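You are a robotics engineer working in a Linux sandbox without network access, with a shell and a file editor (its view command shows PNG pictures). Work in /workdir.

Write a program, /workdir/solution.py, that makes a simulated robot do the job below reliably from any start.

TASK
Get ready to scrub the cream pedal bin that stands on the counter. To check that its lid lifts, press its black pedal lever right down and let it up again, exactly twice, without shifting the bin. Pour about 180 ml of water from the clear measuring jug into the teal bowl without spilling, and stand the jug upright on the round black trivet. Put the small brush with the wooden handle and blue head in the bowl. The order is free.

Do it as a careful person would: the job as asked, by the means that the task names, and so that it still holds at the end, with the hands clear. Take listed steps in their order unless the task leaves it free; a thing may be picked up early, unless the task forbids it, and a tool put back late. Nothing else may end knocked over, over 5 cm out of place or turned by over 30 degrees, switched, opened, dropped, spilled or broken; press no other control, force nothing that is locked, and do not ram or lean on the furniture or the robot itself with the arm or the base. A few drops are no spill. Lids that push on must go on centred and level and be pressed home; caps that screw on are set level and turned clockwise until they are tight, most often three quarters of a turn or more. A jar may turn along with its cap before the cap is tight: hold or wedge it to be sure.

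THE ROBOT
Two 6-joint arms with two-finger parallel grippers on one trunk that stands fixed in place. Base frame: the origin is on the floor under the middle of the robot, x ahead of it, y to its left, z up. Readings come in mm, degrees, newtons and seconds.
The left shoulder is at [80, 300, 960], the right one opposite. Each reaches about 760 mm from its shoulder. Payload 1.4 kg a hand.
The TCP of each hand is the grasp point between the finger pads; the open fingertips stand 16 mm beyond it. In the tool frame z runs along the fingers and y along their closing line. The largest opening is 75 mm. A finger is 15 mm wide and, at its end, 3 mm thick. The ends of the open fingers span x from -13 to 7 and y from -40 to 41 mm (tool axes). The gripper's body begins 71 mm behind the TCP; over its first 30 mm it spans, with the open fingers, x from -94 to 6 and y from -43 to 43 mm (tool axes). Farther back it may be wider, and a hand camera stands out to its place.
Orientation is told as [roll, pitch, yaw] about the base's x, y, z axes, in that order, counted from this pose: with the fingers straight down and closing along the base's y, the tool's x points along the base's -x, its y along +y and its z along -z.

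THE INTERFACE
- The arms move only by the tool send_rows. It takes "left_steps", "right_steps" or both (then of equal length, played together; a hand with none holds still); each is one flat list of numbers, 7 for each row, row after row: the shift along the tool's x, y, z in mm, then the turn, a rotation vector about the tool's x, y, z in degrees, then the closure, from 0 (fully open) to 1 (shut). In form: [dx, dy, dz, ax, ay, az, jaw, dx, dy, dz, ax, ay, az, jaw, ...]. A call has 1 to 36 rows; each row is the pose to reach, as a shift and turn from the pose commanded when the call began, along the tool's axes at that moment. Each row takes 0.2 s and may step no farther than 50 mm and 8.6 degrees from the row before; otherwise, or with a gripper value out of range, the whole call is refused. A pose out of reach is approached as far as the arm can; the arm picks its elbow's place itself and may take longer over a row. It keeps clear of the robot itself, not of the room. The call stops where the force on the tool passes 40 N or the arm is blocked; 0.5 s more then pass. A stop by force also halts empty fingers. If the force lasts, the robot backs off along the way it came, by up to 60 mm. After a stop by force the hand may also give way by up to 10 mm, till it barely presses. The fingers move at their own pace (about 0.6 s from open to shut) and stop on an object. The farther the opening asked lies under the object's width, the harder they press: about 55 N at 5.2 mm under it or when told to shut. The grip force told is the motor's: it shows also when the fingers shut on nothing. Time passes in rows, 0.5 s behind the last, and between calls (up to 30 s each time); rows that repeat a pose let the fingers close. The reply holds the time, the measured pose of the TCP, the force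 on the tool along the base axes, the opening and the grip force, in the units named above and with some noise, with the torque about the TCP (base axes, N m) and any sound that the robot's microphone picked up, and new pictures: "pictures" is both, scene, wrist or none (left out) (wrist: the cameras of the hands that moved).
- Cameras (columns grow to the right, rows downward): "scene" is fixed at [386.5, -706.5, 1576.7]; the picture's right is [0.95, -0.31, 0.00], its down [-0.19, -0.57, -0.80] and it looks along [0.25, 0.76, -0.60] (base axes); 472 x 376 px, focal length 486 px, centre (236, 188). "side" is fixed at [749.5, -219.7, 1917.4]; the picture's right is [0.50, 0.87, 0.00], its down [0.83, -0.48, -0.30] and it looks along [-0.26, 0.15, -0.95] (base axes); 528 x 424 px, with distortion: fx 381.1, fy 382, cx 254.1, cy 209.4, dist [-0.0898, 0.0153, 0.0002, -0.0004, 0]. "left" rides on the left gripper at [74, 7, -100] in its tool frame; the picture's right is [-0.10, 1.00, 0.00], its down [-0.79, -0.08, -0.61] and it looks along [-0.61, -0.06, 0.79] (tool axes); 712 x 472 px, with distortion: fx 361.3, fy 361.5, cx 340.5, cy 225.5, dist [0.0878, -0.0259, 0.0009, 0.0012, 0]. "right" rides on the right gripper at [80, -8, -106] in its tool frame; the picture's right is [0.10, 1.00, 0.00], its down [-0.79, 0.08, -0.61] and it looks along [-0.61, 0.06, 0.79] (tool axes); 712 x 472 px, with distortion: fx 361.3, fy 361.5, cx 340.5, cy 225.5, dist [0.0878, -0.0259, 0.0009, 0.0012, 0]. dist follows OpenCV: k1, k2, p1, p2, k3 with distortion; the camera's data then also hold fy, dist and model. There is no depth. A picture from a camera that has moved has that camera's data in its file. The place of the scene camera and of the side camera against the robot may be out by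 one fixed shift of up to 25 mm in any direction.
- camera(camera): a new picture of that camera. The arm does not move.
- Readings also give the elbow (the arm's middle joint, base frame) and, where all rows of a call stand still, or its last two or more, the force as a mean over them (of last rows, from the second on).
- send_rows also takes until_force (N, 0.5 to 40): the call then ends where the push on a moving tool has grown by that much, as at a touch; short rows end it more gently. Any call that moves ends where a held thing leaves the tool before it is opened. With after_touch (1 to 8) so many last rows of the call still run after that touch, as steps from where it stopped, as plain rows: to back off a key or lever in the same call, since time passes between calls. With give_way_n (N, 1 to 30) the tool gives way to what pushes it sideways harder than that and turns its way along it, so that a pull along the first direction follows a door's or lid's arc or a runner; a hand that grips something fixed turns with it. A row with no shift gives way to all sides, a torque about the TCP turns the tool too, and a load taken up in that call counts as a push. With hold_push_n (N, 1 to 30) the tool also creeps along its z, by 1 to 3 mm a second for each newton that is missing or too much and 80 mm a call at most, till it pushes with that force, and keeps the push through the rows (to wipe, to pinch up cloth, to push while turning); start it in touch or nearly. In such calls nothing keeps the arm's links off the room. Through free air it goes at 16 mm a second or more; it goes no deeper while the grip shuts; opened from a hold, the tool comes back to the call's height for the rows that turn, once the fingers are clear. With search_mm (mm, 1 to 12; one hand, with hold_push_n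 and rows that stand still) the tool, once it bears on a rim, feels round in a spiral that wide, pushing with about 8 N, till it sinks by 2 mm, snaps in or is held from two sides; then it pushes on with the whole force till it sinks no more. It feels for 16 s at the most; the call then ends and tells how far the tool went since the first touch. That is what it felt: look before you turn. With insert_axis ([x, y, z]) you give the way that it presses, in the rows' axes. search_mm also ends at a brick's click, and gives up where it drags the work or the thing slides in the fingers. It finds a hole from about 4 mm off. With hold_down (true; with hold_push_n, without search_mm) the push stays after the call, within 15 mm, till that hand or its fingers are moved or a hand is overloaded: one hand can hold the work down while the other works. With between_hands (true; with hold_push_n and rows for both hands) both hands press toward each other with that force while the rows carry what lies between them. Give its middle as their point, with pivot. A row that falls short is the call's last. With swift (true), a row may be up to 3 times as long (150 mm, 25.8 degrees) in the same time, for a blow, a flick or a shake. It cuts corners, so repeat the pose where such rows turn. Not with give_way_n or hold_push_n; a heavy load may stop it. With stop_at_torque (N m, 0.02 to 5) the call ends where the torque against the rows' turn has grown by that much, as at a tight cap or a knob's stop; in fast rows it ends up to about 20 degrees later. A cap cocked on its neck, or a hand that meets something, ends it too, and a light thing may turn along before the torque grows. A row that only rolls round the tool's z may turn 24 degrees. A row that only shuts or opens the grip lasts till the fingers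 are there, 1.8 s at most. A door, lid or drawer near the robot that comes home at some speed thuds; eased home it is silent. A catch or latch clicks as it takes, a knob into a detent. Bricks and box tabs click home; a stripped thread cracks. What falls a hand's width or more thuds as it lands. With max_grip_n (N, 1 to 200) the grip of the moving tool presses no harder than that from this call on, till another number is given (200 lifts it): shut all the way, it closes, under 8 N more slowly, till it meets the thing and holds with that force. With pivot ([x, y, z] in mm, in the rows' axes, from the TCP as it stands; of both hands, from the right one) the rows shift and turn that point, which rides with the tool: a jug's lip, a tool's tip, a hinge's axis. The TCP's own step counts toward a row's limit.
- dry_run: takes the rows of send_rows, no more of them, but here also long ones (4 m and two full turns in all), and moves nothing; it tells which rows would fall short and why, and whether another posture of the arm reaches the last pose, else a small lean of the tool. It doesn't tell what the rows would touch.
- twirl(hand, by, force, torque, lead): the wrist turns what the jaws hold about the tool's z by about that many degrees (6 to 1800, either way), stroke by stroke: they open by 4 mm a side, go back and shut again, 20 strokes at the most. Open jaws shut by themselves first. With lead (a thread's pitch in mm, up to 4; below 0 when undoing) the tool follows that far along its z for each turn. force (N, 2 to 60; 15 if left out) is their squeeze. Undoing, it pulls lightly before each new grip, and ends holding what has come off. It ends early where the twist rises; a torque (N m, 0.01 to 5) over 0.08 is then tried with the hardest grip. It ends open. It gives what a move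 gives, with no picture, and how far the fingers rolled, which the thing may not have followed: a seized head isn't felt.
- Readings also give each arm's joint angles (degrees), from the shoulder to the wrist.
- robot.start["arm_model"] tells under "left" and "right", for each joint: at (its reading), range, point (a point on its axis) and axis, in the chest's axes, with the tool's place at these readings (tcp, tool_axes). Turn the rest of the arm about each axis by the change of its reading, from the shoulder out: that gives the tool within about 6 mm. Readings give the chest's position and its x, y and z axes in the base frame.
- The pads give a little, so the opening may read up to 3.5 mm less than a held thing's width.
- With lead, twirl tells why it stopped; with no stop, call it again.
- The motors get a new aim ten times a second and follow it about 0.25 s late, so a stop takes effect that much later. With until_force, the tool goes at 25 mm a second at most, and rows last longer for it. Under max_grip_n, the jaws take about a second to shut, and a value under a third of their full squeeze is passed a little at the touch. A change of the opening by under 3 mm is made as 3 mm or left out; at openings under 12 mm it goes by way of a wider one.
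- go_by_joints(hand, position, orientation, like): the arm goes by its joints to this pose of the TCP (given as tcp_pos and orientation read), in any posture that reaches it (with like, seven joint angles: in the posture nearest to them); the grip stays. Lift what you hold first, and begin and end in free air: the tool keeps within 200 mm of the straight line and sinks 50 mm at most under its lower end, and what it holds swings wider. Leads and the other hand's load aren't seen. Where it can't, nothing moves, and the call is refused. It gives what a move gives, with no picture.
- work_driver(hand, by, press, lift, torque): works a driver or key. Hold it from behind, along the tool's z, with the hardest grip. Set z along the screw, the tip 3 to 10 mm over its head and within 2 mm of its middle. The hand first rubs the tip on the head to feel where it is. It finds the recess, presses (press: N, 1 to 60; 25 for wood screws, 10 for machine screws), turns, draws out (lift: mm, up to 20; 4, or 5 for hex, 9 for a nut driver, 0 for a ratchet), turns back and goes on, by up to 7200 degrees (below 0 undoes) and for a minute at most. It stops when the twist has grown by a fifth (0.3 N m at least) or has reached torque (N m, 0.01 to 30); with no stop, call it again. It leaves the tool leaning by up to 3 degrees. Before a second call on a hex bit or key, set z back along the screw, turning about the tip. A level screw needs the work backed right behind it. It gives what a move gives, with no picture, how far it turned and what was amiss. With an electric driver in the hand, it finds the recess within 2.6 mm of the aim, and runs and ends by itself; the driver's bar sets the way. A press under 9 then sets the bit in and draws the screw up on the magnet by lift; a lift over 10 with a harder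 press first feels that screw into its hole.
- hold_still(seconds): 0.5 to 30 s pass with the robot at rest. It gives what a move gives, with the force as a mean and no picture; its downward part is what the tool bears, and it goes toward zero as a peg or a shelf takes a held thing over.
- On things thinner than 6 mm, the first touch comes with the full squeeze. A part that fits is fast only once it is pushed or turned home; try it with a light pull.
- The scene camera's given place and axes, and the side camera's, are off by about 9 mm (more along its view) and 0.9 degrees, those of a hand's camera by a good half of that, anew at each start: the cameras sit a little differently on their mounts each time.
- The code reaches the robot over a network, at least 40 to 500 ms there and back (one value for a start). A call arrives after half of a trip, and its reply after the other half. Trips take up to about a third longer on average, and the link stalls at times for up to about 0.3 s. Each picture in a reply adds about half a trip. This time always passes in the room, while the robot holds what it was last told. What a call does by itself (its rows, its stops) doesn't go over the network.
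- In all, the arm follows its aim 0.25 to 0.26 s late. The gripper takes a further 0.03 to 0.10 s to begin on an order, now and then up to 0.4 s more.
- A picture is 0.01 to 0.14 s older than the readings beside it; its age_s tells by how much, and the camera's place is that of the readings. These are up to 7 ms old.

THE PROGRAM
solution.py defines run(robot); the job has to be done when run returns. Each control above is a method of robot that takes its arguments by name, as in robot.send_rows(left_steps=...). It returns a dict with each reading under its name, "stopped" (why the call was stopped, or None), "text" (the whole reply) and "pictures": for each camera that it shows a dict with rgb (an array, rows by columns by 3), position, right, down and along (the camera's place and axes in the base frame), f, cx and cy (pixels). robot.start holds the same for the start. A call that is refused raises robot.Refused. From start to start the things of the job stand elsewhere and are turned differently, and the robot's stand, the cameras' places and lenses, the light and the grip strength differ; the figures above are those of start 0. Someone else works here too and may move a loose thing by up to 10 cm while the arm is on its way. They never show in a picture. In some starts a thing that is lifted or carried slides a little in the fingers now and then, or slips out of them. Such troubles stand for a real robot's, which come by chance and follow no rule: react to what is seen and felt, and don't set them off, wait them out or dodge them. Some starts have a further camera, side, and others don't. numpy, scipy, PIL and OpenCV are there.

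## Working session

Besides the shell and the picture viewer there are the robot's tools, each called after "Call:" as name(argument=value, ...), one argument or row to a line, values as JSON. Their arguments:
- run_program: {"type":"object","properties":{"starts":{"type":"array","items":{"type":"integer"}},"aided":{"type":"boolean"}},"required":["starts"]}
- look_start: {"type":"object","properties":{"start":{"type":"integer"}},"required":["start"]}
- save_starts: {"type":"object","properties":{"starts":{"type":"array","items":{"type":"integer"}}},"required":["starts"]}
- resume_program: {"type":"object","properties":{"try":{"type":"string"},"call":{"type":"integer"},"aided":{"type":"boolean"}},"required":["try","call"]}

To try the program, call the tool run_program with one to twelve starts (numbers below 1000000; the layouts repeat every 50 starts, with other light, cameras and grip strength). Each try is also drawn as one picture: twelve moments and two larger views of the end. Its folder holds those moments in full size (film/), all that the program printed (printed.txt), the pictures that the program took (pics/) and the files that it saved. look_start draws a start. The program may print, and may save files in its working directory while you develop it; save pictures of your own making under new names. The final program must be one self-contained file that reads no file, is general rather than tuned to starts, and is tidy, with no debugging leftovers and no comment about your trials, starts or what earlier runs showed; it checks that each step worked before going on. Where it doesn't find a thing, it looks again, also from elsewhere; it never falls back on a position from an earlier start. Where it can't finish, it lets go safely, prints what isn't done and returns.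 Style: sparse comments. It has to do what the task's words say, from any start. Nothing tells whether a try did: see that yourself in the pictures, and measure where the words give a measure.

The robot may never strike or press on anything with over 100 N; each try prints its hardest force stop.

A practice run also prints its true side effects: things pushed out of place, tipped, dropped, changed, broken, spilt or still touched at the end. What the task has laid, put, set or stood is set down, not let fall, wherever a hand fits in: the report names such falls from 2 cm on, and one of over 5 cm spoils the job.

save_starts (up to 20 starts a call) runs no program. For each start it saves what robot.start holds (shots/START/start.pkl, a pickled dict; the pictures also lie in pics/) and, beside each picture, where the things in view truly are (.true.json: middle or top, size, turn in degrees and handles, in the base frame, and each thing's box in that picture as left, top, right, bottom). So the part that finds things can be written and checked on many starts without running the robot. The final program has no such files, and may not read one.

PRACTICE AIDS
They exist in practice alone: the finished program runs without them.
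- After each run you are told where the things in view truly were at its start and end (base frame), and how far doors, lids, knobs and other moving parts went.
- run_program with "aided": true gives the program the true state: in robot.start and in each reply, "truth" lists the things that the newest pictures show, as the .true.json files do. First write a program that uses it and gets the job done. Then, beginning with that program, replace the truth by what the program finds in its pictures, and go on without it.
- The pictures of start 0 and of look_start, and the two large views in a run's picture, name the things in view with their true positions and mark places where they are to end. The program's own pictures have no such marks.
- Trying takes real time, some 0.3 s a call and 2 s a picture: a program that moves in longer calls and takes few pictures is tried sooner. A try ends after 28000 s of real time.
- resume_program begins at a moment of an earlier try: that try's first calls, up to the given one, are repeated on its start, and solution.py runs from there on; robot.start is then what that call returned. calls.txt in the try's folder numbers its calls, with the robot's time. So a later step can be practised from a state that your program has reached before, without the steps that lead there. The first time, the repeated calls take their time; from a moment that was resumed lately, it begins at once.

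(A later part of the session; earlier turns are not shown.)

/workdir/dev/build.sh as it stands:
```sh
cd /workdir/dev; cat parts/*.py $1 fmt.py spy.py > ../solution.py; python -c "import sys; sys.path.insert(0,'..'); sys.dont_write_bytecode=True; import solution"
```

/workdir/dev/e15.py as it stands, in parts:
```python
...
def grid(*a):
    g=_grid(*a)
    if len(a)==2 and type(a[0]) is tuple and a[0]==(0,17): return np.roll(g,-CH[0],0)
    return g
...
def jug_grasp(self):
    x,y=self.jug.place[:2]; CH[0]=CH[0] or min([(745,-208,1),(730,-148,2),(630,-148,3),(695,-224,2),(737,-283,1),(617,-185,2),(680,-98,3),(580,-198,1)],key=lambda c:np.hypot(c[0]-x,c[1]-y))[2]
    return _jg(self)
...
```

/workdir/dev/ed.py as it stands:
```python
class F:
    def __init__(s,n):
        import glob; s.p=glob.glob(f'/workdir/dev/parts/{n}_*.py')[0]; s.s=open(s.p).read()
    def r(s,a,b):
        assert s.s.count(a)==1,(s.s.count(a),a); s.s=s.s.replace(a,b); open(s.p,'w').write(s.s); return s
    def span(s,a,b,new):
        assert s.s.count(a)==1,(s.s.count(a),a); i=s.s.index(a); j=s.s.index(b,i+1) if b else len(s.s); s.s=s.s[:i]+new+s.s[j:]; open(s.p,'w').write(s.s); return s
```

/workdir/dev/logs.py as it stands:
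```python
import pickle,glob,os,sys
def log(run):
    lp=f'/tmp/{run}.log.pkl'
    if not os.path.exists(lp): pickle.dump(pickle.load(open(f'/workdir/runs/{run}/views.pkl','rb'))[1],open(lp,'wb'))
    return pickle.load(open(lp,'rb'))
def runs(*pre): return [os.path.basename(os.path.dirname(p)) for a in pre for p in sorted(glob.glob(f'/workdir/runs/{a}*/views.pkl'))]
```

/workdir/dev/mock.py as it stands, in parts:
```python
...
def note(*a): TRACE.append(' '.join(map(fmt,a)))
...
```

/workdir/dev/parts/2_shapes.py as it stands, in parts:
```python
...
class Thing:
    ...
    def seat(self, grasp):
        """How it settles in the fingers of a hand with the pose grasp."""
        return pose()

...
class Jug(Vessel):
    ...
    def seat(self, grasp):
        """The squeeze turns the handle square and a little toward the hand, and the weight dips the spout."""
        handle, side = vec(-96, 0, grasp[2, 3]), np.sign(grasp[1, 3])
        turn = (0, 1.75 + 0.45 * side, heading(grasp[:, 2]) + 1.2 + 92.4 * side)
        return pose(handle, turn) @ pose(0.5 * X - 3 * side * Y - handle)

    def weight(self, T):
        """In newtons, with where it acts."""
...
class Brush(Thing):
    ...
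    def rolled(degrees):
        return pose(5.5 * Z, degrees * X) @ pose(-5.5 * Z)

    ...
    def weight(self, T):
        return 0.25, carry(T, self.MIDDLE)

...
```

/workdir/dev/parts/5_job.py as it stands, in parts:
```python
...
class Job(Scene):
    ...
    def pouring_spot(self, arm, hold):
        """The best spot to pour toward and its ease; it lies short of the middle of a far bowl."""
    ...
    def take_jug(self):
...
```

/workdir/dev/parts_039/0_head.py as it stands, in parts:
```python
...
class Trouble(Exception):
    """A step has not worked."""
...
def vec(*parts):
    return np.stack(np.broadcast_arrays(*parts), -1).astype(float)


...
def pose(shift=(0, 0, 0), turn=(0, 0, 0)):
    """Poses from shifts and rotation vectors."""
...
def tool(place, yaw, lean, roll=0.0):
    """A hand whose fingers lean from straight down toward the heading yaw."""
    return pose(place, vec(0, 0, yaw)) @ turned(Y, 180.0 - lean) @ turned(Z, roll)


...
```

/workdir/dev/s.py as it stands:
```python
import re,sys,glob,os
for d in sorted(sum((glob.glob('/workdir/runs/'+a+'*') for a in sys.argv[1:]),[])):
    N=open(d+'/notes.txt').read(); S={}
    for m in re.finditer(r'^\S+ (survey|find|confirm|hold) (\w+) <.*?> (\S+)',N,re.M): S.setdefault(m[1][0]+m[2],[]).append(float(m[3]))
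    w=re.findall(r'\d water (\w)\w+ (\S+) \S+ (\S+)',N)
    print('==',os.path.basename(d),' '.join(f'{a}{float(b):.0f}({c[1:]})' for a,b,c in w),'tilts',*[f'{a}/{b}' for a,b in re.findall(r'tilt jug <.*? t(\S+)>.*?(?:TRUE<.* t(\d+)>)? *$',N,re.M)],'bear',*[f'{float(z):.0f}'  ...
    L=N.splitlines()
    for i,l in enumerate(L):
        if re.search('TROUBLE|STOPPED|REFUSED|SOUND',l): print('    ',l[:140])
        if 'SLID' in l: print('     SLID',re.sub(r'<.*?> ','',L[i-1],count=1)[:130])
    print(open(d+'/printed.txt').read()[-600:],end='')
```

```bash
cd /workdir && python dev/s.py 040 | cut -c1-170 | awk '{k=$0; sub(/^ *[0-9]+\/[0-9]+ /,"",k); if(k!=p) print; p=k}'
```

```text
== 040_start150 j278(.32) j106(.30) b169(.53) tilts 70.3/70 73.2/73 bear inbowl [13.5 [-4.1 [-204.0 [37.2 low: hjug0.27 fbrush0.22 hbrush0.24 cpu 138 time 556.3 
     165/36 INJECT TROUBLE brush 0.10 TRUE<609 -120 1008 y-11 t0>
     167/36 AFTER TROUBLE brush 0.00 TRUE<607 -119 916 y-10 t0>
     168/36 TROUBLE the brush slipped from the fingers 
     193/43 INJECT TROUBLE brush 0.58 TRUE<619 -62 1005 y4 t1>
     195/43 AFTER TROUBLE brush 0.00 TRUE<459 -77 877 y-28 t144>
     196/43 TROUBLE the brush slipped from the fingers 
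The bowl holds about 169 ml.
== 040_start151 j302(.31) b441(.10) b67(.10) b67(.11) b68(.11) b492(.11) b452(.11) tilts bear inbowl [13.4 [-181.8 [-20.7 [41.3 low: hbrush0.27 cpu 187 time 611.6 
     56/15 TROUBLE the fingers missed the jug 
     106/29 TROUBLE the jug's handle is out of reach 
     175/55 TROUBLE no water shows in the bowl 
     220/72 INJECT TROUBLE brush 0.16 TRUE<621 -73 1004 y-15 t1>
     222/72 AFTER TROUBLE brush 0.00 TRUE<614 -64 916 y-19 t0>
     223/72 TROUBLE the brush slipped from the fingers 
     254/81 INJECT TROUBLE brush 0.51 TRUE<622 -45 1003 y-27 t1>
     256/81 AFTER TROUBLE brush 0.00 TRUE<473 -8 913 y-36 t179>
     257/81 TROUBLE the brush slipped from the fingers 
Not done: pouring 180 ml into the bowl (the jug's handle is out of reach)
Not done: standing the jug on the trivet (the jug's handle is out of reach)
Not done: getting the bowl's level to 180 ml (no water shows in the bowl)
== 040_start152 j246(.27) j59(.12) j59(.17) b217(.53) b216(.59) b216(.57) b216(.59) b216(.57) b216(.59) tilts 73.7/79 76.1/82 bear inbowl [-182.6 [71.5 [-128.8 [-0.07 [38
     SLID 84/18 hold jug 0.21 0.11 [-2.2 2.5 -26.5] [-2.6 1.2 0.35] TRUE<662 -107 1009 y-44 t13>
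     150/29 TROUBLE the jug does not stand upright on the trivet's middle 
     SLID 169/34 hold jug 0.30 0.14 [0.10 -10.0 -1.6] [1.9 -0.31 -0.26] TRUE<494 -245 968 y116 t2>
     197/42 TROUBLE the bowl holds about 217 ml 
     203/44 TROUBLE the bowl holds about 216 ml 
     244/57 TROUBLE the brush is no longer where it was 
     279/66 INJECT TROUBLE brush 0.21 TRUE<583 -88 1010 y4 t0>
     281/66 AFTER TROUBLE brush 0.00 TRUE<580 -88 916 y3 t0>
     282/66 TROUBLE the brush slipped from the fingers 
     308/73 INJECT TROUBLE brush 0.47 TRUE<567 -60 1003 y-19 t1>
     310/73 AFTER TROUBLE brush 0.00 TRUE<424 -28 913 y-50 t179>
     311/73 TROUBLE the brush slipped from the fingers 
Not done: getting the bowl's level to 180 ml (the bowl holds about 216 ml)
== 040_start154 j246(.32) j250(.33) b65(.15) b65(.14) b65(.13) b65(.14) b64(.15) b65(.15) tilts bear inbowl [13.1 [-23.2 [-219.6 [1.6 low: hjug0.25 fbrush0.13 cbrush0.22 
     50/15 TROUBLE the fingers missed the jug 
     119/31 TROUBLE the right arm does not get to its aim 
     210/51 TROUBLE the right arm cannot reach far enough 
     294/64 TROUBLE no water shows in the bowl 
     335/80 STOPPED stopped in row 18 (right hand): the held thing left the tool; the commanded pose is now the measured one 
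     336/80 TROUBLE stopped in row 18 (right hand): the held thing left the tool; the commanded pose is now the measured one 
     360/87 INJECT TROUBLE brush 0.06 TRUE<540 -131 1005 y-17 t2>
     362/87 AFTER TROUBLE brush 0.00 TRUE<530 -138 914 y-16 t0>
     363/87 TROUBLE the brush slipped from the fingers 
     389/94 INJECT TROUBLE brush 0.54 TRUE<560 -59 1009 y6 t1>
     391/94 AFTER TROUBLE brush 0.00 TRUE<513 -85 860 y-14 t61>
     392/94 TROUBLE the brush slipped from the fingers 
     419/106 TROUBLE the brush is not to be seen 
     458/123 TROUBLE the brush is no longer where it was 
Not done: pouring 180 ml into the bowl (the right arm cannot reach far enough)
Not done: getting the bowl's level to 180 ml (no water shows in the bowl)
Not done: putting the brush in the bowl (the brush is no longer where it was)
== 040_start162 j292(.30) b69(.18) b67(.20) b66(.19) b67(.18) b66(.17) b67(.18) tilts bear inbowl [15.6 [-160.5 [-190.8 [-154.2 [39.5 low: cjug0.26 hjug0.16 fbrush0.23 hb
     SLID 63/16 hold jug 0.29 0.12 [-0.27 -8.4 -1.9] [0.98 -0.16 -1.6] TRUE<701 -102 931 y76 t4>
     103/19 STOPPED stopped (right hand): the held thing left the tool; the commanded pose is now the measured one 
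     104/19 TROUBLE stopped (right hand): the held thing left the tool; the commanded pose is now the measured one 
     149/27 STOPPED stopped (right hand): the held thing left the tool; the commanded pose is now the measured one 
     150/27 TROUBLE stopped (right hand): the held thing left the tool; the commanded pose is now the measured one 
     199/37 STOPPED stopped (right hand): the held thing left the tool; the commanded pose is now the measured one 
     200/37 TROUBLE stopped (right hand): the held thing left the tool; the commanded pose is now the measured one 
     216/43 TROUBLE the jug's handle is out of reach 
     265/65 TROUBLE no water shows in the bowl 
     303/81 TROUBLE the brush is no longer where it was 
     336/90 INJECT TROUBLE brush 0.21 TRUE<593 -19 1002 y-11 t1>
     338/90 AFTER TROUBLE brush 0.00 TRUE<428 -86 880 y-13 t147>
     339/90 TROUBLE the brush slipped from the fingers 
     388/105 INJECT TROUBLE brush 0.49 TRUE<456 29 970 y-9 t151>
     390/105 AFTER TROUBLE brush 0.00 TRUE<599 -41 916 y-11 t0>
     391/105 TROUBLE the brush slipped from the fingers 
Not done: pouring 180 ml into the bowl (the jug's handle is out of reach)
Not done: standing the jug on the trivet (the jug's handle is out of reach)
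Not done: getting the bowl's level to 180 ml (no water shows in the bowl)
== 040_start177 j278(.33) j102(.33) b175(.57) tilts 69.7/70 73.0/73 bear inbowl [-181.3 [-185.6 [-2.8 [-213.5 [-227.4 [35.6 low: hbrush0.24 cpu 144 time 554.5 
     106/35 STOPPED stopped in row 13 (left hand): the held thing left the tool; the commanded pose is now the measured one 
     107/35 TROUBLE stopped in row 13 (left hand): the held thing left the tool; the commanded pose is now the measured one 
     133/42 INJECT TROUBLE brush 0.19 TRUE<455 -116 1000 y-18 t1>
     135/42 AFTER TROUBLE brush 0.00 TRUE<457 -94 914 y1 t0>
     136/42 TROUBLE the brush slipped from the fingers 
     167/51 INJECT TROUBLE brush 0.44 TRUE<463 -95 1004 y-25 t0>
     169/51 AFTER TROUBLE brush 0.00 TRUE<292 -79 913 y-19 t179>
     170/51 TROUBLE the brush slipped from the fingers 
     200/59 STOPPED stopped in row 16 (left hand): the held thing left the tool; the commanded pose is now the measured one 
     201/59 TROUBLE stopped in row 16 (left hand): the held thing left the tool; the commanded pose is now the measured one 
The bowl holds about 175 ml.
== 040_start208 j292(.32) j287(.26) b67(.17) b66(.18) b65(.19) b65(.18) b68(.18) b67(.18) tilts bear inbowl [12.2 [-179.9 low: fbowl0.19 fjug0.25 cjug0.26 fbrush0.15 hbru
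     50/15 TROUBLE the fingers missed the jug 
     187/47 TROUBLE the right arm does not get to its aim 
     SLID 240/58 hold jug 0.33 0 [-0.29 3.1 -1.9] [-3.5 0.60 -2.2] TRUE<677 -291 929 y-115 t8>
     264/66 TROUBLE no water shows in the bowl 
     310/83 INJECT TROUBLE brush 0.08 TRUE<521 -74 1004 y-15 t1>
     312/83 AFTER TROUBLE brush 0.00 TRUE<520 -74 916 y-15 t0>
     313/83 TROUBLE the brush slipped from the fingers 
     340/90 INJECT TROUBLE brush 0.48 TRUE<528 -47 1005 y-26 t1>
     342/90 AFTER TROUBLE brush 12.2 TRUE<497 -37 911 y-26 t61>
     347/91 TROUBLE the brush slipped from the fingers 
     382/107 TROUBLE the brush is not to be seen 
Not done: pouring 180 ml into the bowl (the right arm does not get to its aim)
Not done: getting the bowl's level to 180 ml (no water shows in the bowl)
Not done: putting the brush in the bowl (the brush is not to be seen)
== 040_start255 j284(.33) j112(.28) b176(.46) tilts 70.5/71 72.2/72 bear inbowl [10.7 [-8.4 [-175.2 low: sjug0.28 fbowl0.28 cbowl0.22 hbrush0.19 cpu 135 time 545.9 
     SLID 57/16 hold jug 0.35 0.15 [0.64 1.1 -6.1] [-5.7 1.00 -1.1] TRUE<718 -284 933 y-87 t9>
     SLID 118/18 hold jug 0.29 0 [1.0 -0.76 -12.0] [-6.1 0.56 -0.27] TRUE<484 102 942 y-32 t2>
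     SLID 151/22 hold jug 0.33 0.16 [0.19 5.3 -12.9] [-7.8 1.0 0.16] TRUE<570 -191 964 y-91 t3>
     196/36 INJECT TROUBLE brush 0.21 TRUE<622 -65 1002 y-16 t1>
     198/36 AFTER TROUBLE brush 0.00 TRUE<464 -45 913 y-18 t179>
     199/36 TROUBLE the brush slipped from the fingers 
     228/45 INJECT TROUBLE brush 0.40 TRUE<501 -3 998 y-18 t179>
     230/45 AFTER TROUBLE brush 0.00 TRUE<498 -72 876 y-14 t141>
     231/45 TROUBLE the brush slipped from the fingers 
     262/54 TROUBLE the bowl is out of reach 
The bowl holds about 176 ml.
Not done: putting the brush in the bowl (the bowl is out of reach)
```

```bash
cd /workdir && cat dev/t72.py; grep -vE "relocate|look_at|route" runs/040_start162/notes.txt | sed -n 10,50p | cut -c1-175
```

```text
from logs import *
L=log(sys.argv[1]); h=sys.argv[4]; name=sys.argv[5]
for i in range(int(sys.argv[2]),int(sys.argv[3])):
    n,k,r=L[i]
    if n=='camera': print(i+1,'cam'); continue
    j=[x for x in r.get('truth') or [] if name in x['name'] and 'centre' in x]
    print(i+1,n[:4],k.get('hand','')[:1],r.get('t'),r.get(h+'_tcp_pos'),r.get(h+'_width'),r.get(h+'_gripper_force'),*['%.0f,%.0f,%.0f y%.0f t%.0f'%(*x['centre'],x['yaw'],x['tilt']) for x in j], r.get('stopped') or '', r.get('sound') or '')
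28/11 find bowl <575.8 78.5 915.3 y-0.0 t0.0> 0.32 [0.36 0.35 0.24 0.32] TRUE<580 80 949 y-90 t0>
32/13 find jug <674.9 -99.9 914.0 y89.6 t0.0> 0.42 [0.35 0.28 0.68 0.14 -0.06 1.6 0.00] TRUE<680 -98 915 y90 t0>
32/13 water jug 291.8 41.1 0.30 0.17 11.3 
32/13 take_jug 17.0 78.0 [-144.4 -26.0 -153.2 3.0] 
37/14 confirm jug <677.9 -97.4 915.2 y89.8 t0.0> 0.37 4.4 [0.38 0.24 0.00 0.51 0.00 1.4 0.05] TRUE<680 -98 915 y90 t0>
37/14 approach jug <673.9 -98.6 914.8 y89.2 t0.0> TRUE<680 -98 915 y90 t0>
40/15 confirm jug <679.5 -98.7 914.6 y89.6 t0.0> 0.35 6.3 [0.36 0.18 0.00 0.51 0.07 1.3 0.02] TRUE<680 -98 915 y90 t0>
40/15 approach jug <679.5 -98.6 914.6 y89.7 t0.0> TRUE<680 -98 915 y90 t0>
50/15 gripped jug 10.6 <-89.9 7.9 99.1 y71.4 t101.1> TRUE<687 -99 915 y93 t0>
63/16 hold jug <696.5 -104.0 933.4 y75.9 t3.0> 0.29 0.12 [-0.27 -8.4 -1.9] [0.98 -0.16 -1.6] TRUE<701 -102 931 y76 t4>
63/16 SLID 
63/16 pour <-0.0 -0.0 0.0 y120.0 t0.0> 38.9 
65/17 confirm bowl <577.3 78.0 914.3 y-0.0 t0.0> 0.38 1.9 [0.45 0.47 0.26 0.32] TRUE<580 80 949 y-90 t0>
84/18 hold jug <661.7 -65.5 951.0 y118.8 t0.7> 0.25 0.25 [0.41 -10.2 -2.3] [1.0 0.24 -0.64] TRUE<665 -66 950 y117 t1>
86/19 confirm bowl <577.5 77.7 914.1 y-0.0 t0.0> 0.38 0.46 [0.45 0.47 0.26 0.33] TRUE<580 80 949 y-90 t0>
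103/19 STOPPED stopped (right hand): the held thing left the tool; the commanded pose is now the measured one 
104/19 TROUBLE stopped (right hand): the held thing left the tool; the commanded pose is now the measured one 
108/19 STEP pouring 180 ml into the bowl 
112/21 find bowl <576.1 79.1 915.2 y-0.0 t0.0> 0.38 [0.43 0.50 0.25 0.34] TRUE<580 80 949 y-90 t0>
116/23 find jug <676.2 -96.1 913.8 y139.6 t0.0> 0.42 [0.42 0.19 0.70 0.25 0.00 1.4 -0.03] TRUE<679 -95 915 y140 t0>
120/25 find jug <675.9 -96.4 914.0 y139.3 t0.0> 0.38 [0.39 0.24 0.67 0.18 -0.01 1.2 -0.07] TRUE<679 -95 915 y140 t0>
120/25 take_jug 17.0 78.0 [-79.2 -26.9 -146.8 16.5] 
128/26 confirm jug <678.0 -93.3 914.6 y139.4 t0.0> 0.33 3.8 [0.40 0.13 0.00 0.31 0.00 1.5 -0.03] TRUE<679 -95 915 y140 t0>
128/26 approach jug <676.1 -95.5 914.4 y139.7 t0.0> TRUE<679 -95 915 y140 t0>
131/27 confirm jug <679.2 -91.7 914.9 y139.4 t0.0> 0.28 5.3 [0.34 0.17 0.00 0.48 -0.02 0.98 -0.00] TRUE<680 -94 915 y140 t0>
131/27 approach jug <678.4 -92.2 914.7 y139.8 t0.0> TRUE<680 -94 915 y140 t0>
140/27 gripped jug 10.9 <-89.2 5.1 94.3 y71.6 t101.5> TRUE<683 -89 916 y143 t0>
149/27 STOPPED stopped (right hand): the held thing left the tool; the commanded pose is now the measured one 
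150/27 TROUBLE stopped (right hand): the held thing left the tool; the commanded pose is now the measured one 
154/27 STEP pouring 180 ml into the bowl 
158/29 find bowl <576.4 78.7 914.7 y-0.0 t0.0> 0.39 [0.45 0.53 0.26 0.33] TRUE<580 80 949 y-90 t0>
162/31 find jug <698.9 -63.5 913.9 y138.9 t0.0> 0.43 [0.40 0.24 0.68 0.28 0.02 1.5 -0.08] TRUE<703 -63 915 y139 t0>
166/33 find jug <699.5 -63.5 913.5 y138.6 t0.0> 0.41 [0.41 0.26 0.63 0.22 -0.02 1.4 0.03] TRUE<703 -63 915 y139 t0>
166/33 take_jug 17.0 78.0 [-94.0 -26.0 -146.6 18.2] 
171/34 confirm jug <701.4 -61.8 914.0 y138.8 t0.0> 0.33 2.8 [0.39 0.19 0.00 0.32 0.00 1.5 -0.04] TRUE<703 -63 915 y139 t0>
171/34 approach jug <700.4 -63.8 913.9 y138.4 t0.0> TRUE<703 -63 915 y139 t0>
175/35 confirm jug <703.2 -62.4 914.5 y137.7 t0.0> 0.26 3.7 [0.39 0.12 0.00 0.38 -0.09 1.0 -0.02] TRUE<703 -62 915 y140 t0>
175/35 approach jug <701.8 -61.4 914.3 y138.9 t0.0> TRUE<703 -62 915 y140 t0>
186/35 gripped jug 10.6 <-86.8 4.0 91.7 y74.0 t101.8> TRUE<707 -51 916 y141 t1>
196/36 hold jug <696.1 -48.7 939.3 y126.6 t2.9> 0.16 0.15 [0.67 9.3 0.67] [-4.5 -0.13 -0.29] TRUE<712 -36 935 y125 t4>
196/36 pour <-0.0 -0.0 0.0 y100.0 t0.0> 33.0 
```

```bash
cd /workdir && grep -vE "relocate|look_at|route" runs/040_start154/notes.txt | sed -n 12,52p | cut -c1-165; echo; grep -vE "relocate|look_at|route" runs/040_start208/notes.txt | sed -n 14,62p | grep -E "gripped|hold|TROU|pour|take_|bowl" | cut -c1-165
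```

```text
32/13 water jug 246.3 35.5 0.32 0.18 8.2 
32/13 take_jug 17.0 68.0 [-115.5 -26.0 -136.0 16.0] 
35/14 confirm jug <694.1 -229.1 914.7 y90.7 t0.0> 0.37 4.6 [0.36 0.22 0.00 0.44 0.12 1.3 0.17] TRUE<695 -224 915 y91 t0>
35/14 approach jug <691.7 -229.0 914.6 y91.2 t0.0> TRUE<695 -224 915 y91 t0>
38/15 confirm jug <693.3 -230.0 914.4 y90.3 t0.0> 0.38 2.6 [0.32 0.22 0.32 0.45 0.04 1.3 -0.01] TRUE<695 -224 915 y91 t0>
38/15 approach jug <694.5 -229.3 914.7 y90.5 t0.0> TRUE<695 -224 915 y91 t0>
49/15 gripped jug 0.00 <-85.5 9.3 79.1 y73.7 t112.2> TRUE<707 -223 915 y101 t0>
50/15 TROUBLE the fingers missed the jug 
53/15 STEP pouring 180 ml into the bowl 
57/17 find bowl <577.2 -25.0 916.0 y-0.0 t0.0> 0.38 [0.44 0.47 0.28 0.34] TRUE<580 -20 949 y-90 t0>
61/19 find jug <706.7 -222.4 914.4 y98.2 t0.0> 0.48 [0.41 0.25 0.68 0.18 0.04 1.5 0.30] TRUE<711 -216 915 y99 t0>
65/21 find jug <706.8 -222.5 914.3 y97.9 t0.0> 0.48 [0.38 0.22 0.67 0.22 0.04 1.6 0.27] TRUE<711 -216 915 y99 t0>
65/21 take_jug 17.0 68.0 [-109.4 -26.0 -134.4 16.8] 
68/22 confirm jug <710.4 -221.2 913.9 y98.5 t0.0> 0.39 4.7 [0.36 0.15 0.00 0.42 0.06 1.4 0.29] TRUE<711 -216 915 y99 t0>
68/22 approach jug <708.8 -221.7 913.9 y98.5 t0.0> TRUE<711 -216 915 y99 t0>
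71/23 confirm jug <711.3 -221.5 912.6 y99.1 t0.0> 0.41 3.8 [0.33 0.19 0.35 0.52 0.09 1.4 0.04] TRUE<711 -215 915 y100 t0>
71/23 approach jug <713.3 -222.3 913.4 y97.2 t0.0> TRUE<711 -215 915 y100 t0>
80/23 gripped jug 0.00 <-83.8 9.8 68.6 y74.1 t113.4> TRUE<722 -214 915 y109 t0>
81/23 TROUBLE the fingers missed the jug 
84/23 STEP pouring 180 ml into the bowl 
88/25 find bowl <578.8 -24.8 914.8 y-0.0 t0.0> 0.39 [0.44 0.48 0.28 0.34] TRUE<580 -20 949 y-90 t0>
92/27 find jug <719.3 -211.6 914.3 y103.9 t0.0> 0.49 [0.40 0.27 0.63 0.33 0.04 1.6 0.18] TRUE<724 -205 915 y105 t0>
96/29 find jug <719.5 -211.7 914.3 y103.7 t0.0> 0.50 [0.42 0.21 0.67 0.35 0.08 1.6 0.20] TRUE<724 -205 915 y105 t0>
96/29 take_jug 17.0 68.0 [-104.5 -26.0 -133.1 20.9] 
100/30 confirm jug <722.7 -210.6 912.3 y103.9 t0.0> 0.38 4.3 [0.38 0.17 0.00 0.39 0.10 1.5 0.10] TRUE<724 -205 915 y105 t0>
100/30 approach jug <723.1 -210.3 912.4 y104.0 t0.0> TRUE<724 -205 915 y105 t0>
109/31 confirm jug <724.1 -213.7 911.3 y108.0 t0.0> 0.34 7.7 [0.30 0.23 0.09 0.44 0.08 1.3 -0.07] TRUE<724 -207 916 y108 t0>
109/31 approach jug <723.2 -213.9 911.0 y108.3 t0.0> TRUE<724 -207 916 y108 t0>
119/31 TROUBLE the right arm does not get to its aim 
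122/31 STEP pouring 180 ml into the bowl 
126/33 find bowl <580.4 -24.7 913.7 y-0.0 t0.0> 0.39 [0.44 0.48 0.28 0.34] TRUE<580 -20 949 y-90 t0>
130/35 find jug <718.8 -199.8 914.1 y109.5 t0.0> 0.46 [0.42 0.24 0.61 0.26 -0.01 1.6 0.09] TRUE<723 -192 915 y110 t0>
130/35 take_jug 17.0 68.0 [-98.2 -26.0 -132.0 20.7] 
134/36 confirm jug <722.4 -200.1 912.2 y110.0 t0.0> 0.36 4.7 [0.31 0.04 0.00 0.42 0.18 1.5 0.16] TRUE<723 -192 915 y110 t0>
134/36 approach jug <721.5 -198.4 912.5 y107.9 t0.0> TRUE<723 -192 915 y110 t0>
143/37 confirm jug <724.0 -201.3 910.6 y114.0 t0.0> 0.39 12.3 [0.37 0.29 0.26 0.39 0.08 1.3 -0.01] TRUE<723 -193 915 y115 t0>
143/37 approach jug <723.9 -201.4 910.5 y114.1 t0.0> TRUE<723 -193 915 y115 t0>
153/37 TROUBLE the right arm does not get to its aim 
156/37 STEP pouring 180 ml into the bowl 
160/39 find bowl <580.6 -24.4 913.1 y-0.0 t0.0> 0.38 [0.44 0.50 0.26 0.32] TRUE<580 -20 949 y-90 t0>
164/41 find jug <720.2 -191.0 914.1 y117.5 t0.0> 0.47 [0.40 0.26 0.70 0.28 0.01 1.6 0.05] TRUE<723 -184 915 y118 t0>

49/15 gripped jug 0.00 <-83.1 -7.8 73.0 y-73.4 t113.2> TRUE<626 -187 915 y-99 t0>
50/15 TROUBLE the fingers missed the jug 
53/15 STEP pouring 180 ml into the bowl 
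57/17 find bowl <532.6 25.0 916.2 y0.0 t0.0> 0.36 [0.40 0.46 0.26 0.31] TRUE<530 30 949 y-90 t0>
65/21 take_jug 17.0 68.0 [-26.0 -134.4 17.4 -132.7] 
83/23 gripped jug 0.00 <-82.8 -5.2 76.7 y-74.4 t112.6> TRUE<642 -200 915 y-105 t0>
84/23 TROUBLE the fingers missed the jug 
87/23 STEP pouring 180 ml into the bowl 
92/25 find bowl <533.1 24.1 914.7 y0.0 t0.0> 0.38 [0.44 0.52 0.25 0.33] TRUE<530 30 949 y-90 t0>
100/29 take_jug 17.0 68.0 [-26.0 -134.0 20.9 -131.2] 
119/31 gripped jug 0.00 <-83.7 -6.1 71.5 y-73.4 t113.5> TRUE<659 -217 915 y-115 t0>
120/31 TROUBLE the fingers missed the jug 
123/31 STEP pouring 180 ml into the bowl 
127/33 find bowl <533.1 24.1 915.0 y-0.0 t0.0> 0.39 [0.44 0.53 0.25 0.33] TRUE<530 30 949 y-90 t0>
135/37 take_jug 17.0 68.0 [-26.0 -133.3 27.6 -127.4] 
153/39 gripped jug 0.00 <-82.3 -4.2 69.1 y-72.5 t113.6> TRUE<672 -233 915 y-126 t0>
154/39 TROUBLE the fingers missed the jug 
157/39 STEP pouring 180 ml into the bowl 
161/41 find bowl <533.3 24.3 915.4 y-0.0 t0.0> 0.35 [0.40 0.42 0.26 0.31] TRUE<530 30 949 y-90 t0>
169/45 take_jug 17.0 68.0 [-26.0 -131.9 24.1 -122.2] 
187/47 TROUBLE the right arm does not get to its aim 
```

```bash
cd /workdir/dev && python t72.py 040_start162 97 105 right jug | cut -c1-150; python t72.py 040_start162 143 150 right jug | cut -c1-150;  python t72.py 040_start162 192 200 right jug | cut -c1-150; grep -l "left the tool" ../runs/0*/notes.txt | while read f; do echo -n "$(basename $(dirname $f)):$(grep -c 'STOPPED.*left the tool' $f) "; done; echo; grep -vE "relocate|look_at|route" ../runs/040_start255/notes.txt | awk -F/ '$1>228 && $1<270' | cut -c1-170
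```

```text
98 go_b r 192.1 [660.0, -107.2, 1123.8] 8.6 60.1 659,-55,1043 y-62 t36  
99 go_b r 193.2 [655.6, -100.8, 1127.8] 8.6 59.9 656,-51,1044 y-62 t39  
100 go_b r 194.3 [651.6, -92.9, 1129.7] 8.6 59.9 654,-47,1044 y-63 t42  
101 go_b r 195.5 [646.9, -85.5, 1132.1] 8.6 60.2 652,-43,1045 y-63 t45  
102 go_b r 196.7 [643.3, -79.7, 1136.1] 6.6 33.4 654,-40,1046 y-61 t49  
103 go_b r 197.6 [640.2, -81.1, 1178.6] 0.0 46.5 702,-104,988 y-36 t0 stopped (right hand): the held thing left the tool; the commanded pose is now th
104 go_b r 198.8 [640.4, -81.4, 1178.4] 0.0 45.7 692,-106,987 y-40 t0  
105 send l 200.4 [640.4, -81.4, 1178.4] 0.0 46.1 692,-106,987 y-40 t0  
144 go_b r 281.5 [739.8, -149.3, 1024.8] 8.9 59.6 707,-78,989 y-51 t2  
145 go_b r 282.6 [739.3, -149.2, 1025.9] 8.9 60.3 707,-77,989 y-51 t2  
146 go_b r 283.7 [739.7, -149.1, 1026.7] 8.9 59.7 709,-77,990 y-52 t2  
147 go_b r 284.8 [739.2, -149.3, 1027.9] 8.9 60.1 708,-77,990 y-52 t2  
148 go_b r 285.9 [735.0, -151.5, 1029.9] 8.2 59.2 708,-74,991 y-54 t4  
149 go_b r 286.8 [736.0, -151.2, 1052.4] 0.0 46.7 715,-74,987 y-41 t0 stopped (right hand): the held thing left the tool; the commanded pose is now th
150 go_b r 287.9 [736.0, -151.4, 1052.4] 0.0 45.8 715,-74,987 y-41 t0  
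193 go_b r 370.4 [758.1, -122.8, 1028.3] 8.6 59.9 728,-47,992 y-54 t3  
194 go_b r 371.5 [753.7, -124.1, 1036.4] 8.6 60.2 724,-48,1000 y-54 t4  
195 go_b r 372.6 [749.0, -125.5, 1042.8] 8.6 60.6 720,-49,1007 y-54 t4  
196 cam
197 send l 378.1 [749.7, -127.1, 1043.3] 8.6 59.9 721,-50,1007 y-55 t4  
198 cam
199 go_b r 380.5 [751.5, -130.4, 1056.5] 0.0 45.4 723,-61,987 y-36 t0 stopped (right hand): the held thing left the tool; the commanded pose is now th
200 go_b r 381.5 [751.3, -129.9, 1056.4] 0.0 45.6 723,-61,987 y-36 t0  
014_start0:1 032_start105:1 033_start105:1 038_start127:1 038_start129:2 039_start103:1 039_start112:1 040_start154:1 040_start162:3 040_start177:2 
230/45 AFTER TROUBLE brush 0.00 TRUE<498 -72 876 y-14 t141>
231/45 TROUBLE the brush slipped from the fingers 
234/45 STEP putting the brush in the bowl 
238/47 find bowl <631.2 24.0 915.6 y-0.0 t0.0> 0.39 [0.44 0.48 0.30 0.34] TRUE<630 30 949 y-90 t0>
242/49 leaning brush <623.8 -111.9 927.2 y-15.4 t22.1> 0.30 0.21 TRUE<498 -72 876 y-14 t141>
242/49 on bowl brush <623.8 -111.9 927.2 y-15.4 t22.1> 0.30 0.21 TRUE<498 -72 876 y-14 t141>
242/49 find brush <623.8 -111.9 927.2 y-15.4 t22.1> 0.30 [0.17 0.34 0.38 0.33] TRUE<498 -72 876 y-14 t141>
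246/51 find brush <624.2 -111.1 927.6 y-14.6 t28.8> 0.36 [0.18 0.33 0.50 0.44] TRUE<498 -72 876 y-14 t141>
246/51 in bowl brush <624.2 -111.1 927.6 y-14.6 t28.8> [-175.2 -85.3 12.9] TRUE<498 -72 876 y-14 t141>
246/51 take_brush left 25.1 -135.0 51.6 True 
252/52 confirm brush <622.4 -110.8 927.1 y-14.6 t31.1> 0.39 2.2 [0.22 0.35 0.53 0.47] TRUE<498 -72 876 y-14 t141>
252/52 approach brush <624.7 -111.6 927.1 y-14.5 t32.2> TRUE<498 -72 876 y-14 t141>
256/53 confirm brush <622.6 -111.2 926.7 y-14.5 t34.3> 0.38 2.2 [0.21 0.34 0.48 0.49] TRUE<498 -72 876 y-14 t141>
256/53 approach brush <624.4 -111.6 926.6 y-14.4 t34.7> TRUE<498 -72 876 y-14 t141>
260/53 gripped brush 15.3 <-141.3 -5.0 13.3 y154.4 t128.2> TRUE<498 -73 876 y-13 t141>
261/53 lift 2.1 
262/54 hold brush <627.3 -79.6 1014.8 y-13.9 t7.7> 0.25 0.24 [3.7 -0.40 -1.8] [-0.56 -2.0 0.44] TRUE<495 -43 963 y-14 t141>
262/54 lay -60 -36.0 
262/54 TROUBLE the bowl is out of reach 
264/54 STEP putting the brush in the bowl 
268/56 find bowl <632.6 25.9 914.2 y-0.0 t0.0> 0.28 [0.28 0.34 0.32 0.19] TRUE<630 30 949 y-90 t0>
268/56 lay -60 -36.0 
268/56 TROUBLE the bowl is out of reach 
```

```bash
cd /workdir/dev && grep -vE "relocate|look_at" ../runs/040_start208/notes.txt | awk -F/ '$1>336 && $1<384' | cut -c1-150; python t72.py 040_start208 339 354 left ' b' | cut -c1-170; python t72.py 040_start208 354 372 left 'bowl' | grep -v cam | cut -c1-170
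```

```text
337/89 lift 14.0 
338/90 hold brush <512.8 -94.0 996.1 y-22.0 t1.5> 0.31 0.31 [-3.5 -0.22 0.71] [0.04 0.60 -0.16] TRUE<513 -92 997 y-22 t1>
338/90 lay -30 38.8 
339/90 route left 0 [14.0 29.5] 2 
340/90 INJECT TROUBLE brush 0.48 TRUE<528 -47 1005 y-26 t1>
342/90 AFTER TROUBLE brush 12.2 TRUE<497 -37 911 y-26 t61>
345/91 hold brush <564.2 -3.4 1035.3 y-31.6 t6.3> 0.15 0.13 [7.7 0.87 -3.9] [0.23 -3.0 -0.65] TRUE<528 19 933 y-31 t60>
347/91 TROUBLE the brush slipped from the fingers 
350/91 STEP putting the brush in the bowl 
350/91 route left 0 [71.9 51.6] 2 
352/92 route left 0 [51.6 77.7] 2 
354/93 find bowl <460.9 60.0 913.8 y-0.0 t0.0> 0.19 [0.15 0.22 0.08 0.31] TRUE<449 67 949 y-83 t0>
354/93 route left 0 [76.3 122.1] 2 
356/94 route right 31 [138.0 37.8] 5 
358/95 find bowl <453.7 62.1 915.3 y0.0 t0.0> 0.28 [0.34 0.38 0.12 0.30] TRUE<449 67 949 y-83 t0>
358/95 route left 0 [80.6 95.6] 2 
360/96 route right 0 [37.8 71.6] 2 
362/97 find bowl <452.8 61.5 916.1 y0.0 t0.0> 0.33 [0.37 0.45 0.22 0.30] TRUE<449 67 949 y-83 t0>
362/97 route right 0 [71.6 54.1] 2 
364/98 route right 0 [54.1 38.4] 2 
366/99 leaning brush <618.0 -37.4 905.5 y161.1 t4.4> 0.16 0.18 TRUE<488 51 901 y-30 t92>
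366/99 on bowl brush <553.7 9.1 1009.3 y-27.7 t26.0> 0.23 0.18 TRUE<488 51 901 y-30 t92>
366/99 find brush <553.7 9.1 1009.3 y-27.7 t26.0> 0.23 [0.09 0.19 0.36 0.32] TRUE<488 51 901 y-30 t92>
366/99 route left 0 [95.6 35.5] 2 
368/100 route right 0 [38.4 129.9] 2 
370/101 leaning brush <629.0 -4.1 935.1 y151.9 t4.0> 0.16 0.14 TRUE<488 51 901 y-30 t92>
370/101 on bowl brush <550.8 2.8 1008.9 y-34.6 t26.8> 0.21 0.14 TRUE<488 51 901 y-30 t92>
370/101 find brush <550.8 2.8 1008.9 y-34.6 t26.8> 0.21 [0.13 0.21 0.27 0.22] TRUE<488 51 901 y-30 t92>
370/101 route left 0 [35.5 110.7] 2 
372/102 route left 0 [110.7 49.3] 2 
374/103 leaning brush <633.9 -39.7 948.5 y-154.5 t3.7> 0.16 0.12 TRUE<488 51 901 y-30 t92>
374/103 on bowl brush <548.5 2.6 1011.6 y-34.0 t28.4> 0.17 0.12 TRUE<488 51 901 y-30 t92>
374/103 find brush <548.5 2.6 1011.6 y-34.0 t28.4> 0.17 [0.17 0.18 0.19 0.15] TRUE<488 51 901 y-30 t92>
374/103 route left 1 [49.3 34.5] 3 
376/104 route left 0 [34.5 80.9] 2 
378/105 leaning brush <638.6 23.2 926.4 y107.2 t4.2> 0.14 0.23 TRUE<488 51 901 y-30 t92>
378/105 on bowl brush <559.3 -4.3 1007.6 y-34.7 t29.3> 0.17 0.23 TRUE<488 51 901 y-30 t92>
378/105 find brush <868.7 -470.0 914.5 y-99.0 t0.0> 0.23 [0.18 0.26 0.20 0.26] TRUE<488 51 901 y-30 t92>
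378/105 route right 0 [129.9 106.4] 2 
380/106 route right 0 [106.4 33.8] 2 
382/107 leaning brush <593.8 14.1 932.5 y142.2 t4.5> 0.15 0.19 TRUE<488 51 901 y-30 t92>
382/107 on bowl brush <556.3 7.9 1012.0 y-30.8 t27.5> 0.21 0.19 TRUE<488 51 901 y-30 t92>
382/107 find brush <822.3 -441.2 915.6 y-109.2 t0.0> 0.19 [0.23 0.27 0.13 0.14] TRUE<488 51 901 y-30 t92>
382/107 TROUBLE the brush is not to be seen 
340 send l 723.4 [406.5, 13.5, 1028.2] 16.1 50.1 449,65,949 y-89 t0 461,-15,1012 y-26 t1 620,250,1087 y-90 t0  
341 send  724.7 [407.2, 13.0, 1028.7] 25.1 0.2 449,65,949 y-89 t0 463,-21,979 y-25 t48 620,250,1087 y-90 t0  
342 send  726.4 [406.7, 11.8, 1028.9] 12.2 49.5 450,66,949 y-88 t0 465,-21,981 y-26 t61 620,250,1087 y-90 t0  
343 send l 727.4 [406.6, 11.8, 1028.9] 12.0 49.8 450,66,949 y-88 t0 465,-21,981 y-26 t61 620,250,1087 y-90 t0  
344 send l 729.7 [439.2, 78.1, 1044.6] 12.0 50.1 450,66,949 y-88 t0 496,38,1003 y-31 t60 620,250,1087 y-90 t0  
345 cam
346 send l 731.6 [438.8, 80.9, 1043.1] 11.5 49.9 449,67,949 y-86 t0 497,40,1003 y-31 t62 620,250,1087 y-90 t0  
347 send l 732.7 [437.2, 85.2, 1038.9] 7.9 50.1 449,67,949 y-83 t0 497,45,1004 y-30 t94 620,250,1087 y-90 t0  
348 send l 734.2 [437.3, 85.3, 1038.9] 7.9 50.0 449,67,949 y-83 t0 497,45,1004 y-30 t94 620,250,1087 y-90 t0  
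355 send l 748.8 [300.4, 63.2, 1144.4] 74.8 0.1 449,67,949 y-83 t0  
357 send r 756.2 [300.4, 63.5, 1144.2] 74.8 0.0 449,67,949 y-83 t0  
359 send l 762.2 [338.3, 161.9, 1120.9] 74.8 0.0 449,67,949 y-83 t0  
361 send r 765.3 [338.3, 161.9, 1120.9] 74.8 0.0 449,67,949 y-83 t0  
363 send r 772.2 [338.4, 162.0, 1121.0] 74.8 0.2 449,67,949 y-83 t0  
365 send r 775.1 [338.3, 162.0, 1121.1] 74.8 0.1 449,67,949 y-83 t0  
367 send l 786.1 [436.4, 108.5, 1051.8] 74.8 0.1 449,67,949 y-83 t0  
369 send r 789.4 [436.6, 108.1, 1052.3] 74.8 0.0 449,67,949 y-83 t0  
371 send l 806.5 [304.0, 232.9, 1100.1] 74.8 0.1 449,67,949 y-83 t0  Traceback (most recent call last):
  File "/workdir/dev/t72.py", line 7, in <module>
    print(i+1,n[:4],k.get('hand','')[:1],r.get('t'),r.get(h+'_tcp_pos'),r.get(h+'_width'),r.get(h+'_gripper_force'),*['%.0f,%.0f,%.0f y%.0f t%.0f'%(*x['centre'],x['yaw'],x['tilt']) for x in j], r.get('stopped') or '', r.get('sound') or '')
                                                                                                                                                                 ~^^^^^^^
KeyError: 'yaw'
```

```bash
cd /workdir/dev && python - <<'EOF'
from ed import F
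F(5).span('''    def jug_grasp(self):''','''    def take_jug(self):''','''    def jug_grasp(self):
        """The arm and the stations for a grasp across the handle; a flatter hand reaches farther."""
        for lean, raised in ((68, 0), (78, 12)):
            options = []
            for arm in self.arms:
                for side in (1, -1):
                    stations = tool(vec(-96, -side * vec(119, 64, 9), vec(121, 86, 81) + raised), 90 * side, lean)
                    ease = self.ease(arm, self.jug.T @ stations, [self.jug], 40) + 10
                    if self.bowl.T is not None:
                        ease = min(ease, self.pouring_spot(arm, inv(stations[-1]))[1])
                    options.append((ease, arm, stations))
            note("take_jug", lean, [o[0] for o in options])
            ease, arm, stations = max(options, key=lambda option: option[0])
            if ease >= 0:
                return arm, stations
        raise Trouble("the jug's handle is out of reach")

''').r('grasp = level @ tool((along, 0, -2), yaw, lean)','grasp = tool((along, 0, -2), yaw, lean)').r('stations = pose(grid(0, 0, (35, 15, 0))) @ grasp','stations = level @ pose(grid(0, 0, (35, 15, 0))) @ grasp')
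F(2).span('''        """The squeeze turns''','''    def weight(self, T):''','''        """The squeeze turns the handle a little toward the hand, and the weight dips the spout."""
        handle, side = grasp[:3, 3] * (1 - Y), np.sign(grasp[1, 3])
        return pose(handle, (0, 1.75 + 0.45 * side, 1.2 + 2.4 * side)) @ pose(0.5 * X - 3 * side * Y - handle)

''').r('''    def seat(self, grasp):
        return self.rolled(''','''    def seat(self, grasp):
        """However it lay rolled, it counts as level between the fingers."""
        return self.rolled(''')
EOF
diff -r parts parts_039 | grep '^<'; sh build.sh && python mock.py "range(1,30,4)" "[0]"; grep -vE "relocate|look_at|route" ../runs/040_start152/notes.txt | awk -F/ '$1>48 && $1<152' | cut -c1-170
```

```text
<     @staticmethod
<     def rolled(degrees):
<         return pose(5.5 * Z, degrees * X) @ pose(-5.5 * Z)
< 
<     def seat(self, grasp):
<         """However it lay rolled, it counts as level between the fingers."""
<         return self.rolled(np.degrees(np.arctan(grasp[2, 1] / grasp[1, 1])))
< 
<     def jug_grasp(self):
<         """The arm and the stations for a grasp across the handle; a flatter hand reaches farther."""
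<         for lean, raised in ((68, 0), (78, 12)):
<             options = []
<             for arm in self.arms:
<                 for side in (1, -1):
<                     stations = tool(vec(-96, -side * vec(119, 64, 9), vec(121, 86, 81) + raised), 90 * side, lean)
<                     ease = self.ease(arm, self.jug.T @ stations, [self.jug], 40) + 10
<                     if self.bowl.T is not None:
<                         ease = min(ease, self.pouring_spot(arm, inv(stations[-1]))[1])
<                     options.append((ease, arm, stations))
<             note("take_jug", lean, [o[0] for o in options])
<             ease, arm, stations = max(options, key=lambda option: option[0])
<             if ease >= 0:
<                 return arm, stations
<         raise Trouble("the jug's handle is out of reach")
< 
<         arm, stations = self.jug_grasp()
<         level = Brush.rolled(-heading(brush.T[2, [2, 1]]))
<                 stations = level @ pose(grid(0, 0, (35, 15, 0))) @ grasp @ pose(grid(0, 0, (-45, -15, 0)))
<         lifts = pose(vec(x * share, y * share, (10, 25, 50, 95)), vec(0, 0, swing * share))
1 0  ['lay -30 42.5', 'take_brush left 42.5 -135.0 55.0 True', 'take_jug 68 [-127.0 -26.0 -135.8 17.7]'] {'50.0', '36.8'} 3s 791 shown 0.49 route 14 [] ['The bowl holds about 180 ml.']
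5 0  ['lay -30 42.5', 'take_brush left 37.2 -135.0 55.0 True', 'take_jug 68 [-26.0 -126.6 17.7 -135.8]'] {'49.7', '34.2'} 2s 818 shown -0.55 route 27 [] ['The bowl holds about 180 ml.']
9 0  ['lay -30 21.7', 'take_brush left 21.7 -135.0 40.0 True', 'take_jug 68 [-127.4 -26.0 -138.4 17.7]'] {'50.0', '43.0'} 2s 848 shown 0.53 route 4 [] ['The bowl holds about 180 ml.']
13 0  ['lay 30 38.1', 'take_brush right 38.1 -135.0 55.0 True', 'take_jug 68 [-125.5 -26.0 -135.9 17.7]'] {'50.0', '36.8'} 2s 767 shown 0.5 route 4 [] ['The bowl holds about 180 ml.']
17 0  ['lay -30 21.9', 'take_brush left 21.9 -150.0 50.0 True', 'take_jug 68 [-127.3 -26.0 -136.0 21.3]'] {'43.7', '30.3'} 2s 758 shown 0.49 route 2 [] ['The bowl holds about 180 ml.']
21 0  ['lay -30 42.5', 'take_brush left 30.3 -135.0 55.0 True', 'take_jug 68 [-127.0 -26.0 -135.8 17.7]'] {'28.5', '49.3'} 2s 789 shown 0.49 route 6 [] ['The bowl holds about 180 ml.']
25 0  ['lay -30 21.7', 'take_brush left 21.7 -135.0 40.0 True', 'take_jug 68 [-127.4 -26.0 -138.4 17.7]'] {'50.0', '43.0'} 2s 851 shown 0.53 route 6 [] ['The bowl holds about 180 ml.']
29 0  ['lay -30 42.5', 'take_brush left 42.5 -135.0 55.0 True', 'take_jug 68 [-126.4 -26.0 -135.4 17.7]'] {'50.0', '36.8'} 2s 755 shown 0.49 route 7 [] ['The bowl holds about 180 ml.']
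61/16 hold jug <644.1 -168.6 919.6 y73.2 t4.5> 0.18 0.11 [-1.1 6.5 -24.3] [-3.8 1.4 -2.0] TRUE<649 -176 1000 y-98 t13>
61/16 pour <-0.0 -0.0 0.0 y130.0 t0.0> 43.0 
63/17 confirm bowl <533.2 21.7 913.7 y0.0 t0.0> 0.38 2.8 [0.45 0.49 0.25 0.32] TRUE<530 30 949 y-90 t0>
84/18 hold jug <642.6 -109.0 925.2 y130.2 t2.2> 0.21 0.11 [-2.2 2.5 -26.5] [-2.6 1.2 0.35] TRUE<662 -107 1009 y-44 t13>
84/18 SLID 
87/19 confirm bowl <533.5 20.6 913.6 y0.0 t0.0> 0.36 1.1 [0.44 0.43 0.27 0.32] TRUE<530 30 949 y-90 t0>
106/20 hold jug <652.1 -108.1 997.7 y131.4 t52.8> 0.19 0.18 [-0.94 3.5 -24.4] [-8.6 0.23 -0.12] TRUE<623 -60 1059 y-35 t61>
108/21 confirm bowl <533.2 21.1 914.1 y0.0 t0.0> 0.37 0.72 [0.45 0.45 0.27 0.32] TRUE<530 30 949 y-90 t0>
124/21 tilt jug <643.2 -109.2 1034.0 y130.6 t73.7> <643.6 -109.9 1033.0 y130.0 t73.5> 156.9 88.7 TRUE<602 -38 1076 y-11 t79>
126/21 tilt jug <642.8 -108.0 1042.4 y128.1 t76.1> <642.6 -108.6 1038.0 y130.0 t75.9> 180.5 65.1 TRUE<600 -35 1081 y-6 t82>
129/21 STEP standing the jug on the trivet 
129/21 stand <9.0 0.0 933.0 y120.0 t0.0> 49.7 
132/22 hold jug <449.8 -265.4 972.7 y121.4 t3.8> 0.22 0.18 [-1.5 4.5 -22.2] [-6.1 0.81 1.3] TRUE<468 -270 1052 y-51 t11>
136/24 find trivet <438.4 -264.9 915.0 y-3.9 t0.0> 0.45 [1.2 -0.29 0.65 0.82 -0.12] TRUE<441 -260 924 y-177 t0>
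137/25 hold jug <442.8 -265.9 968.4 y120.4 t0.7> 0.21 0.20 [-0.79 5.9 -27.1] [-2.6 -0.34 0.31] TRUE<468 -270 1051 y-52 t11>
139/25 put jug <447.4 -264.9 933.0 y120.0 t0.0> <448.4 -267.4 927.7 y120.0 t0.4> TRUE<470 -272 1014 y-52 t10>
146/27 find jug <476.8 -270.4 933.5 y129.4 t0.0> 0.37 [0.31 0.18 0.59 0.10 0.03 1.3 0.11] TRUE<476 -264 933 y131 t0>
150/29 find jug <475.9 -270.1 933.9 y129.8 t0.0> 0.36 [0.31 0.18 0.60 0.16 -0.04 1.2 0.14] TRUE<476 -264 933 y131 t0>
150/29 water jug 58.8 10.0 0.12 0.09 4.1 
150/29 left in jug None 65.1 
150/29 TROUBLE the jug does not stand upright on the trivet's middle 
```

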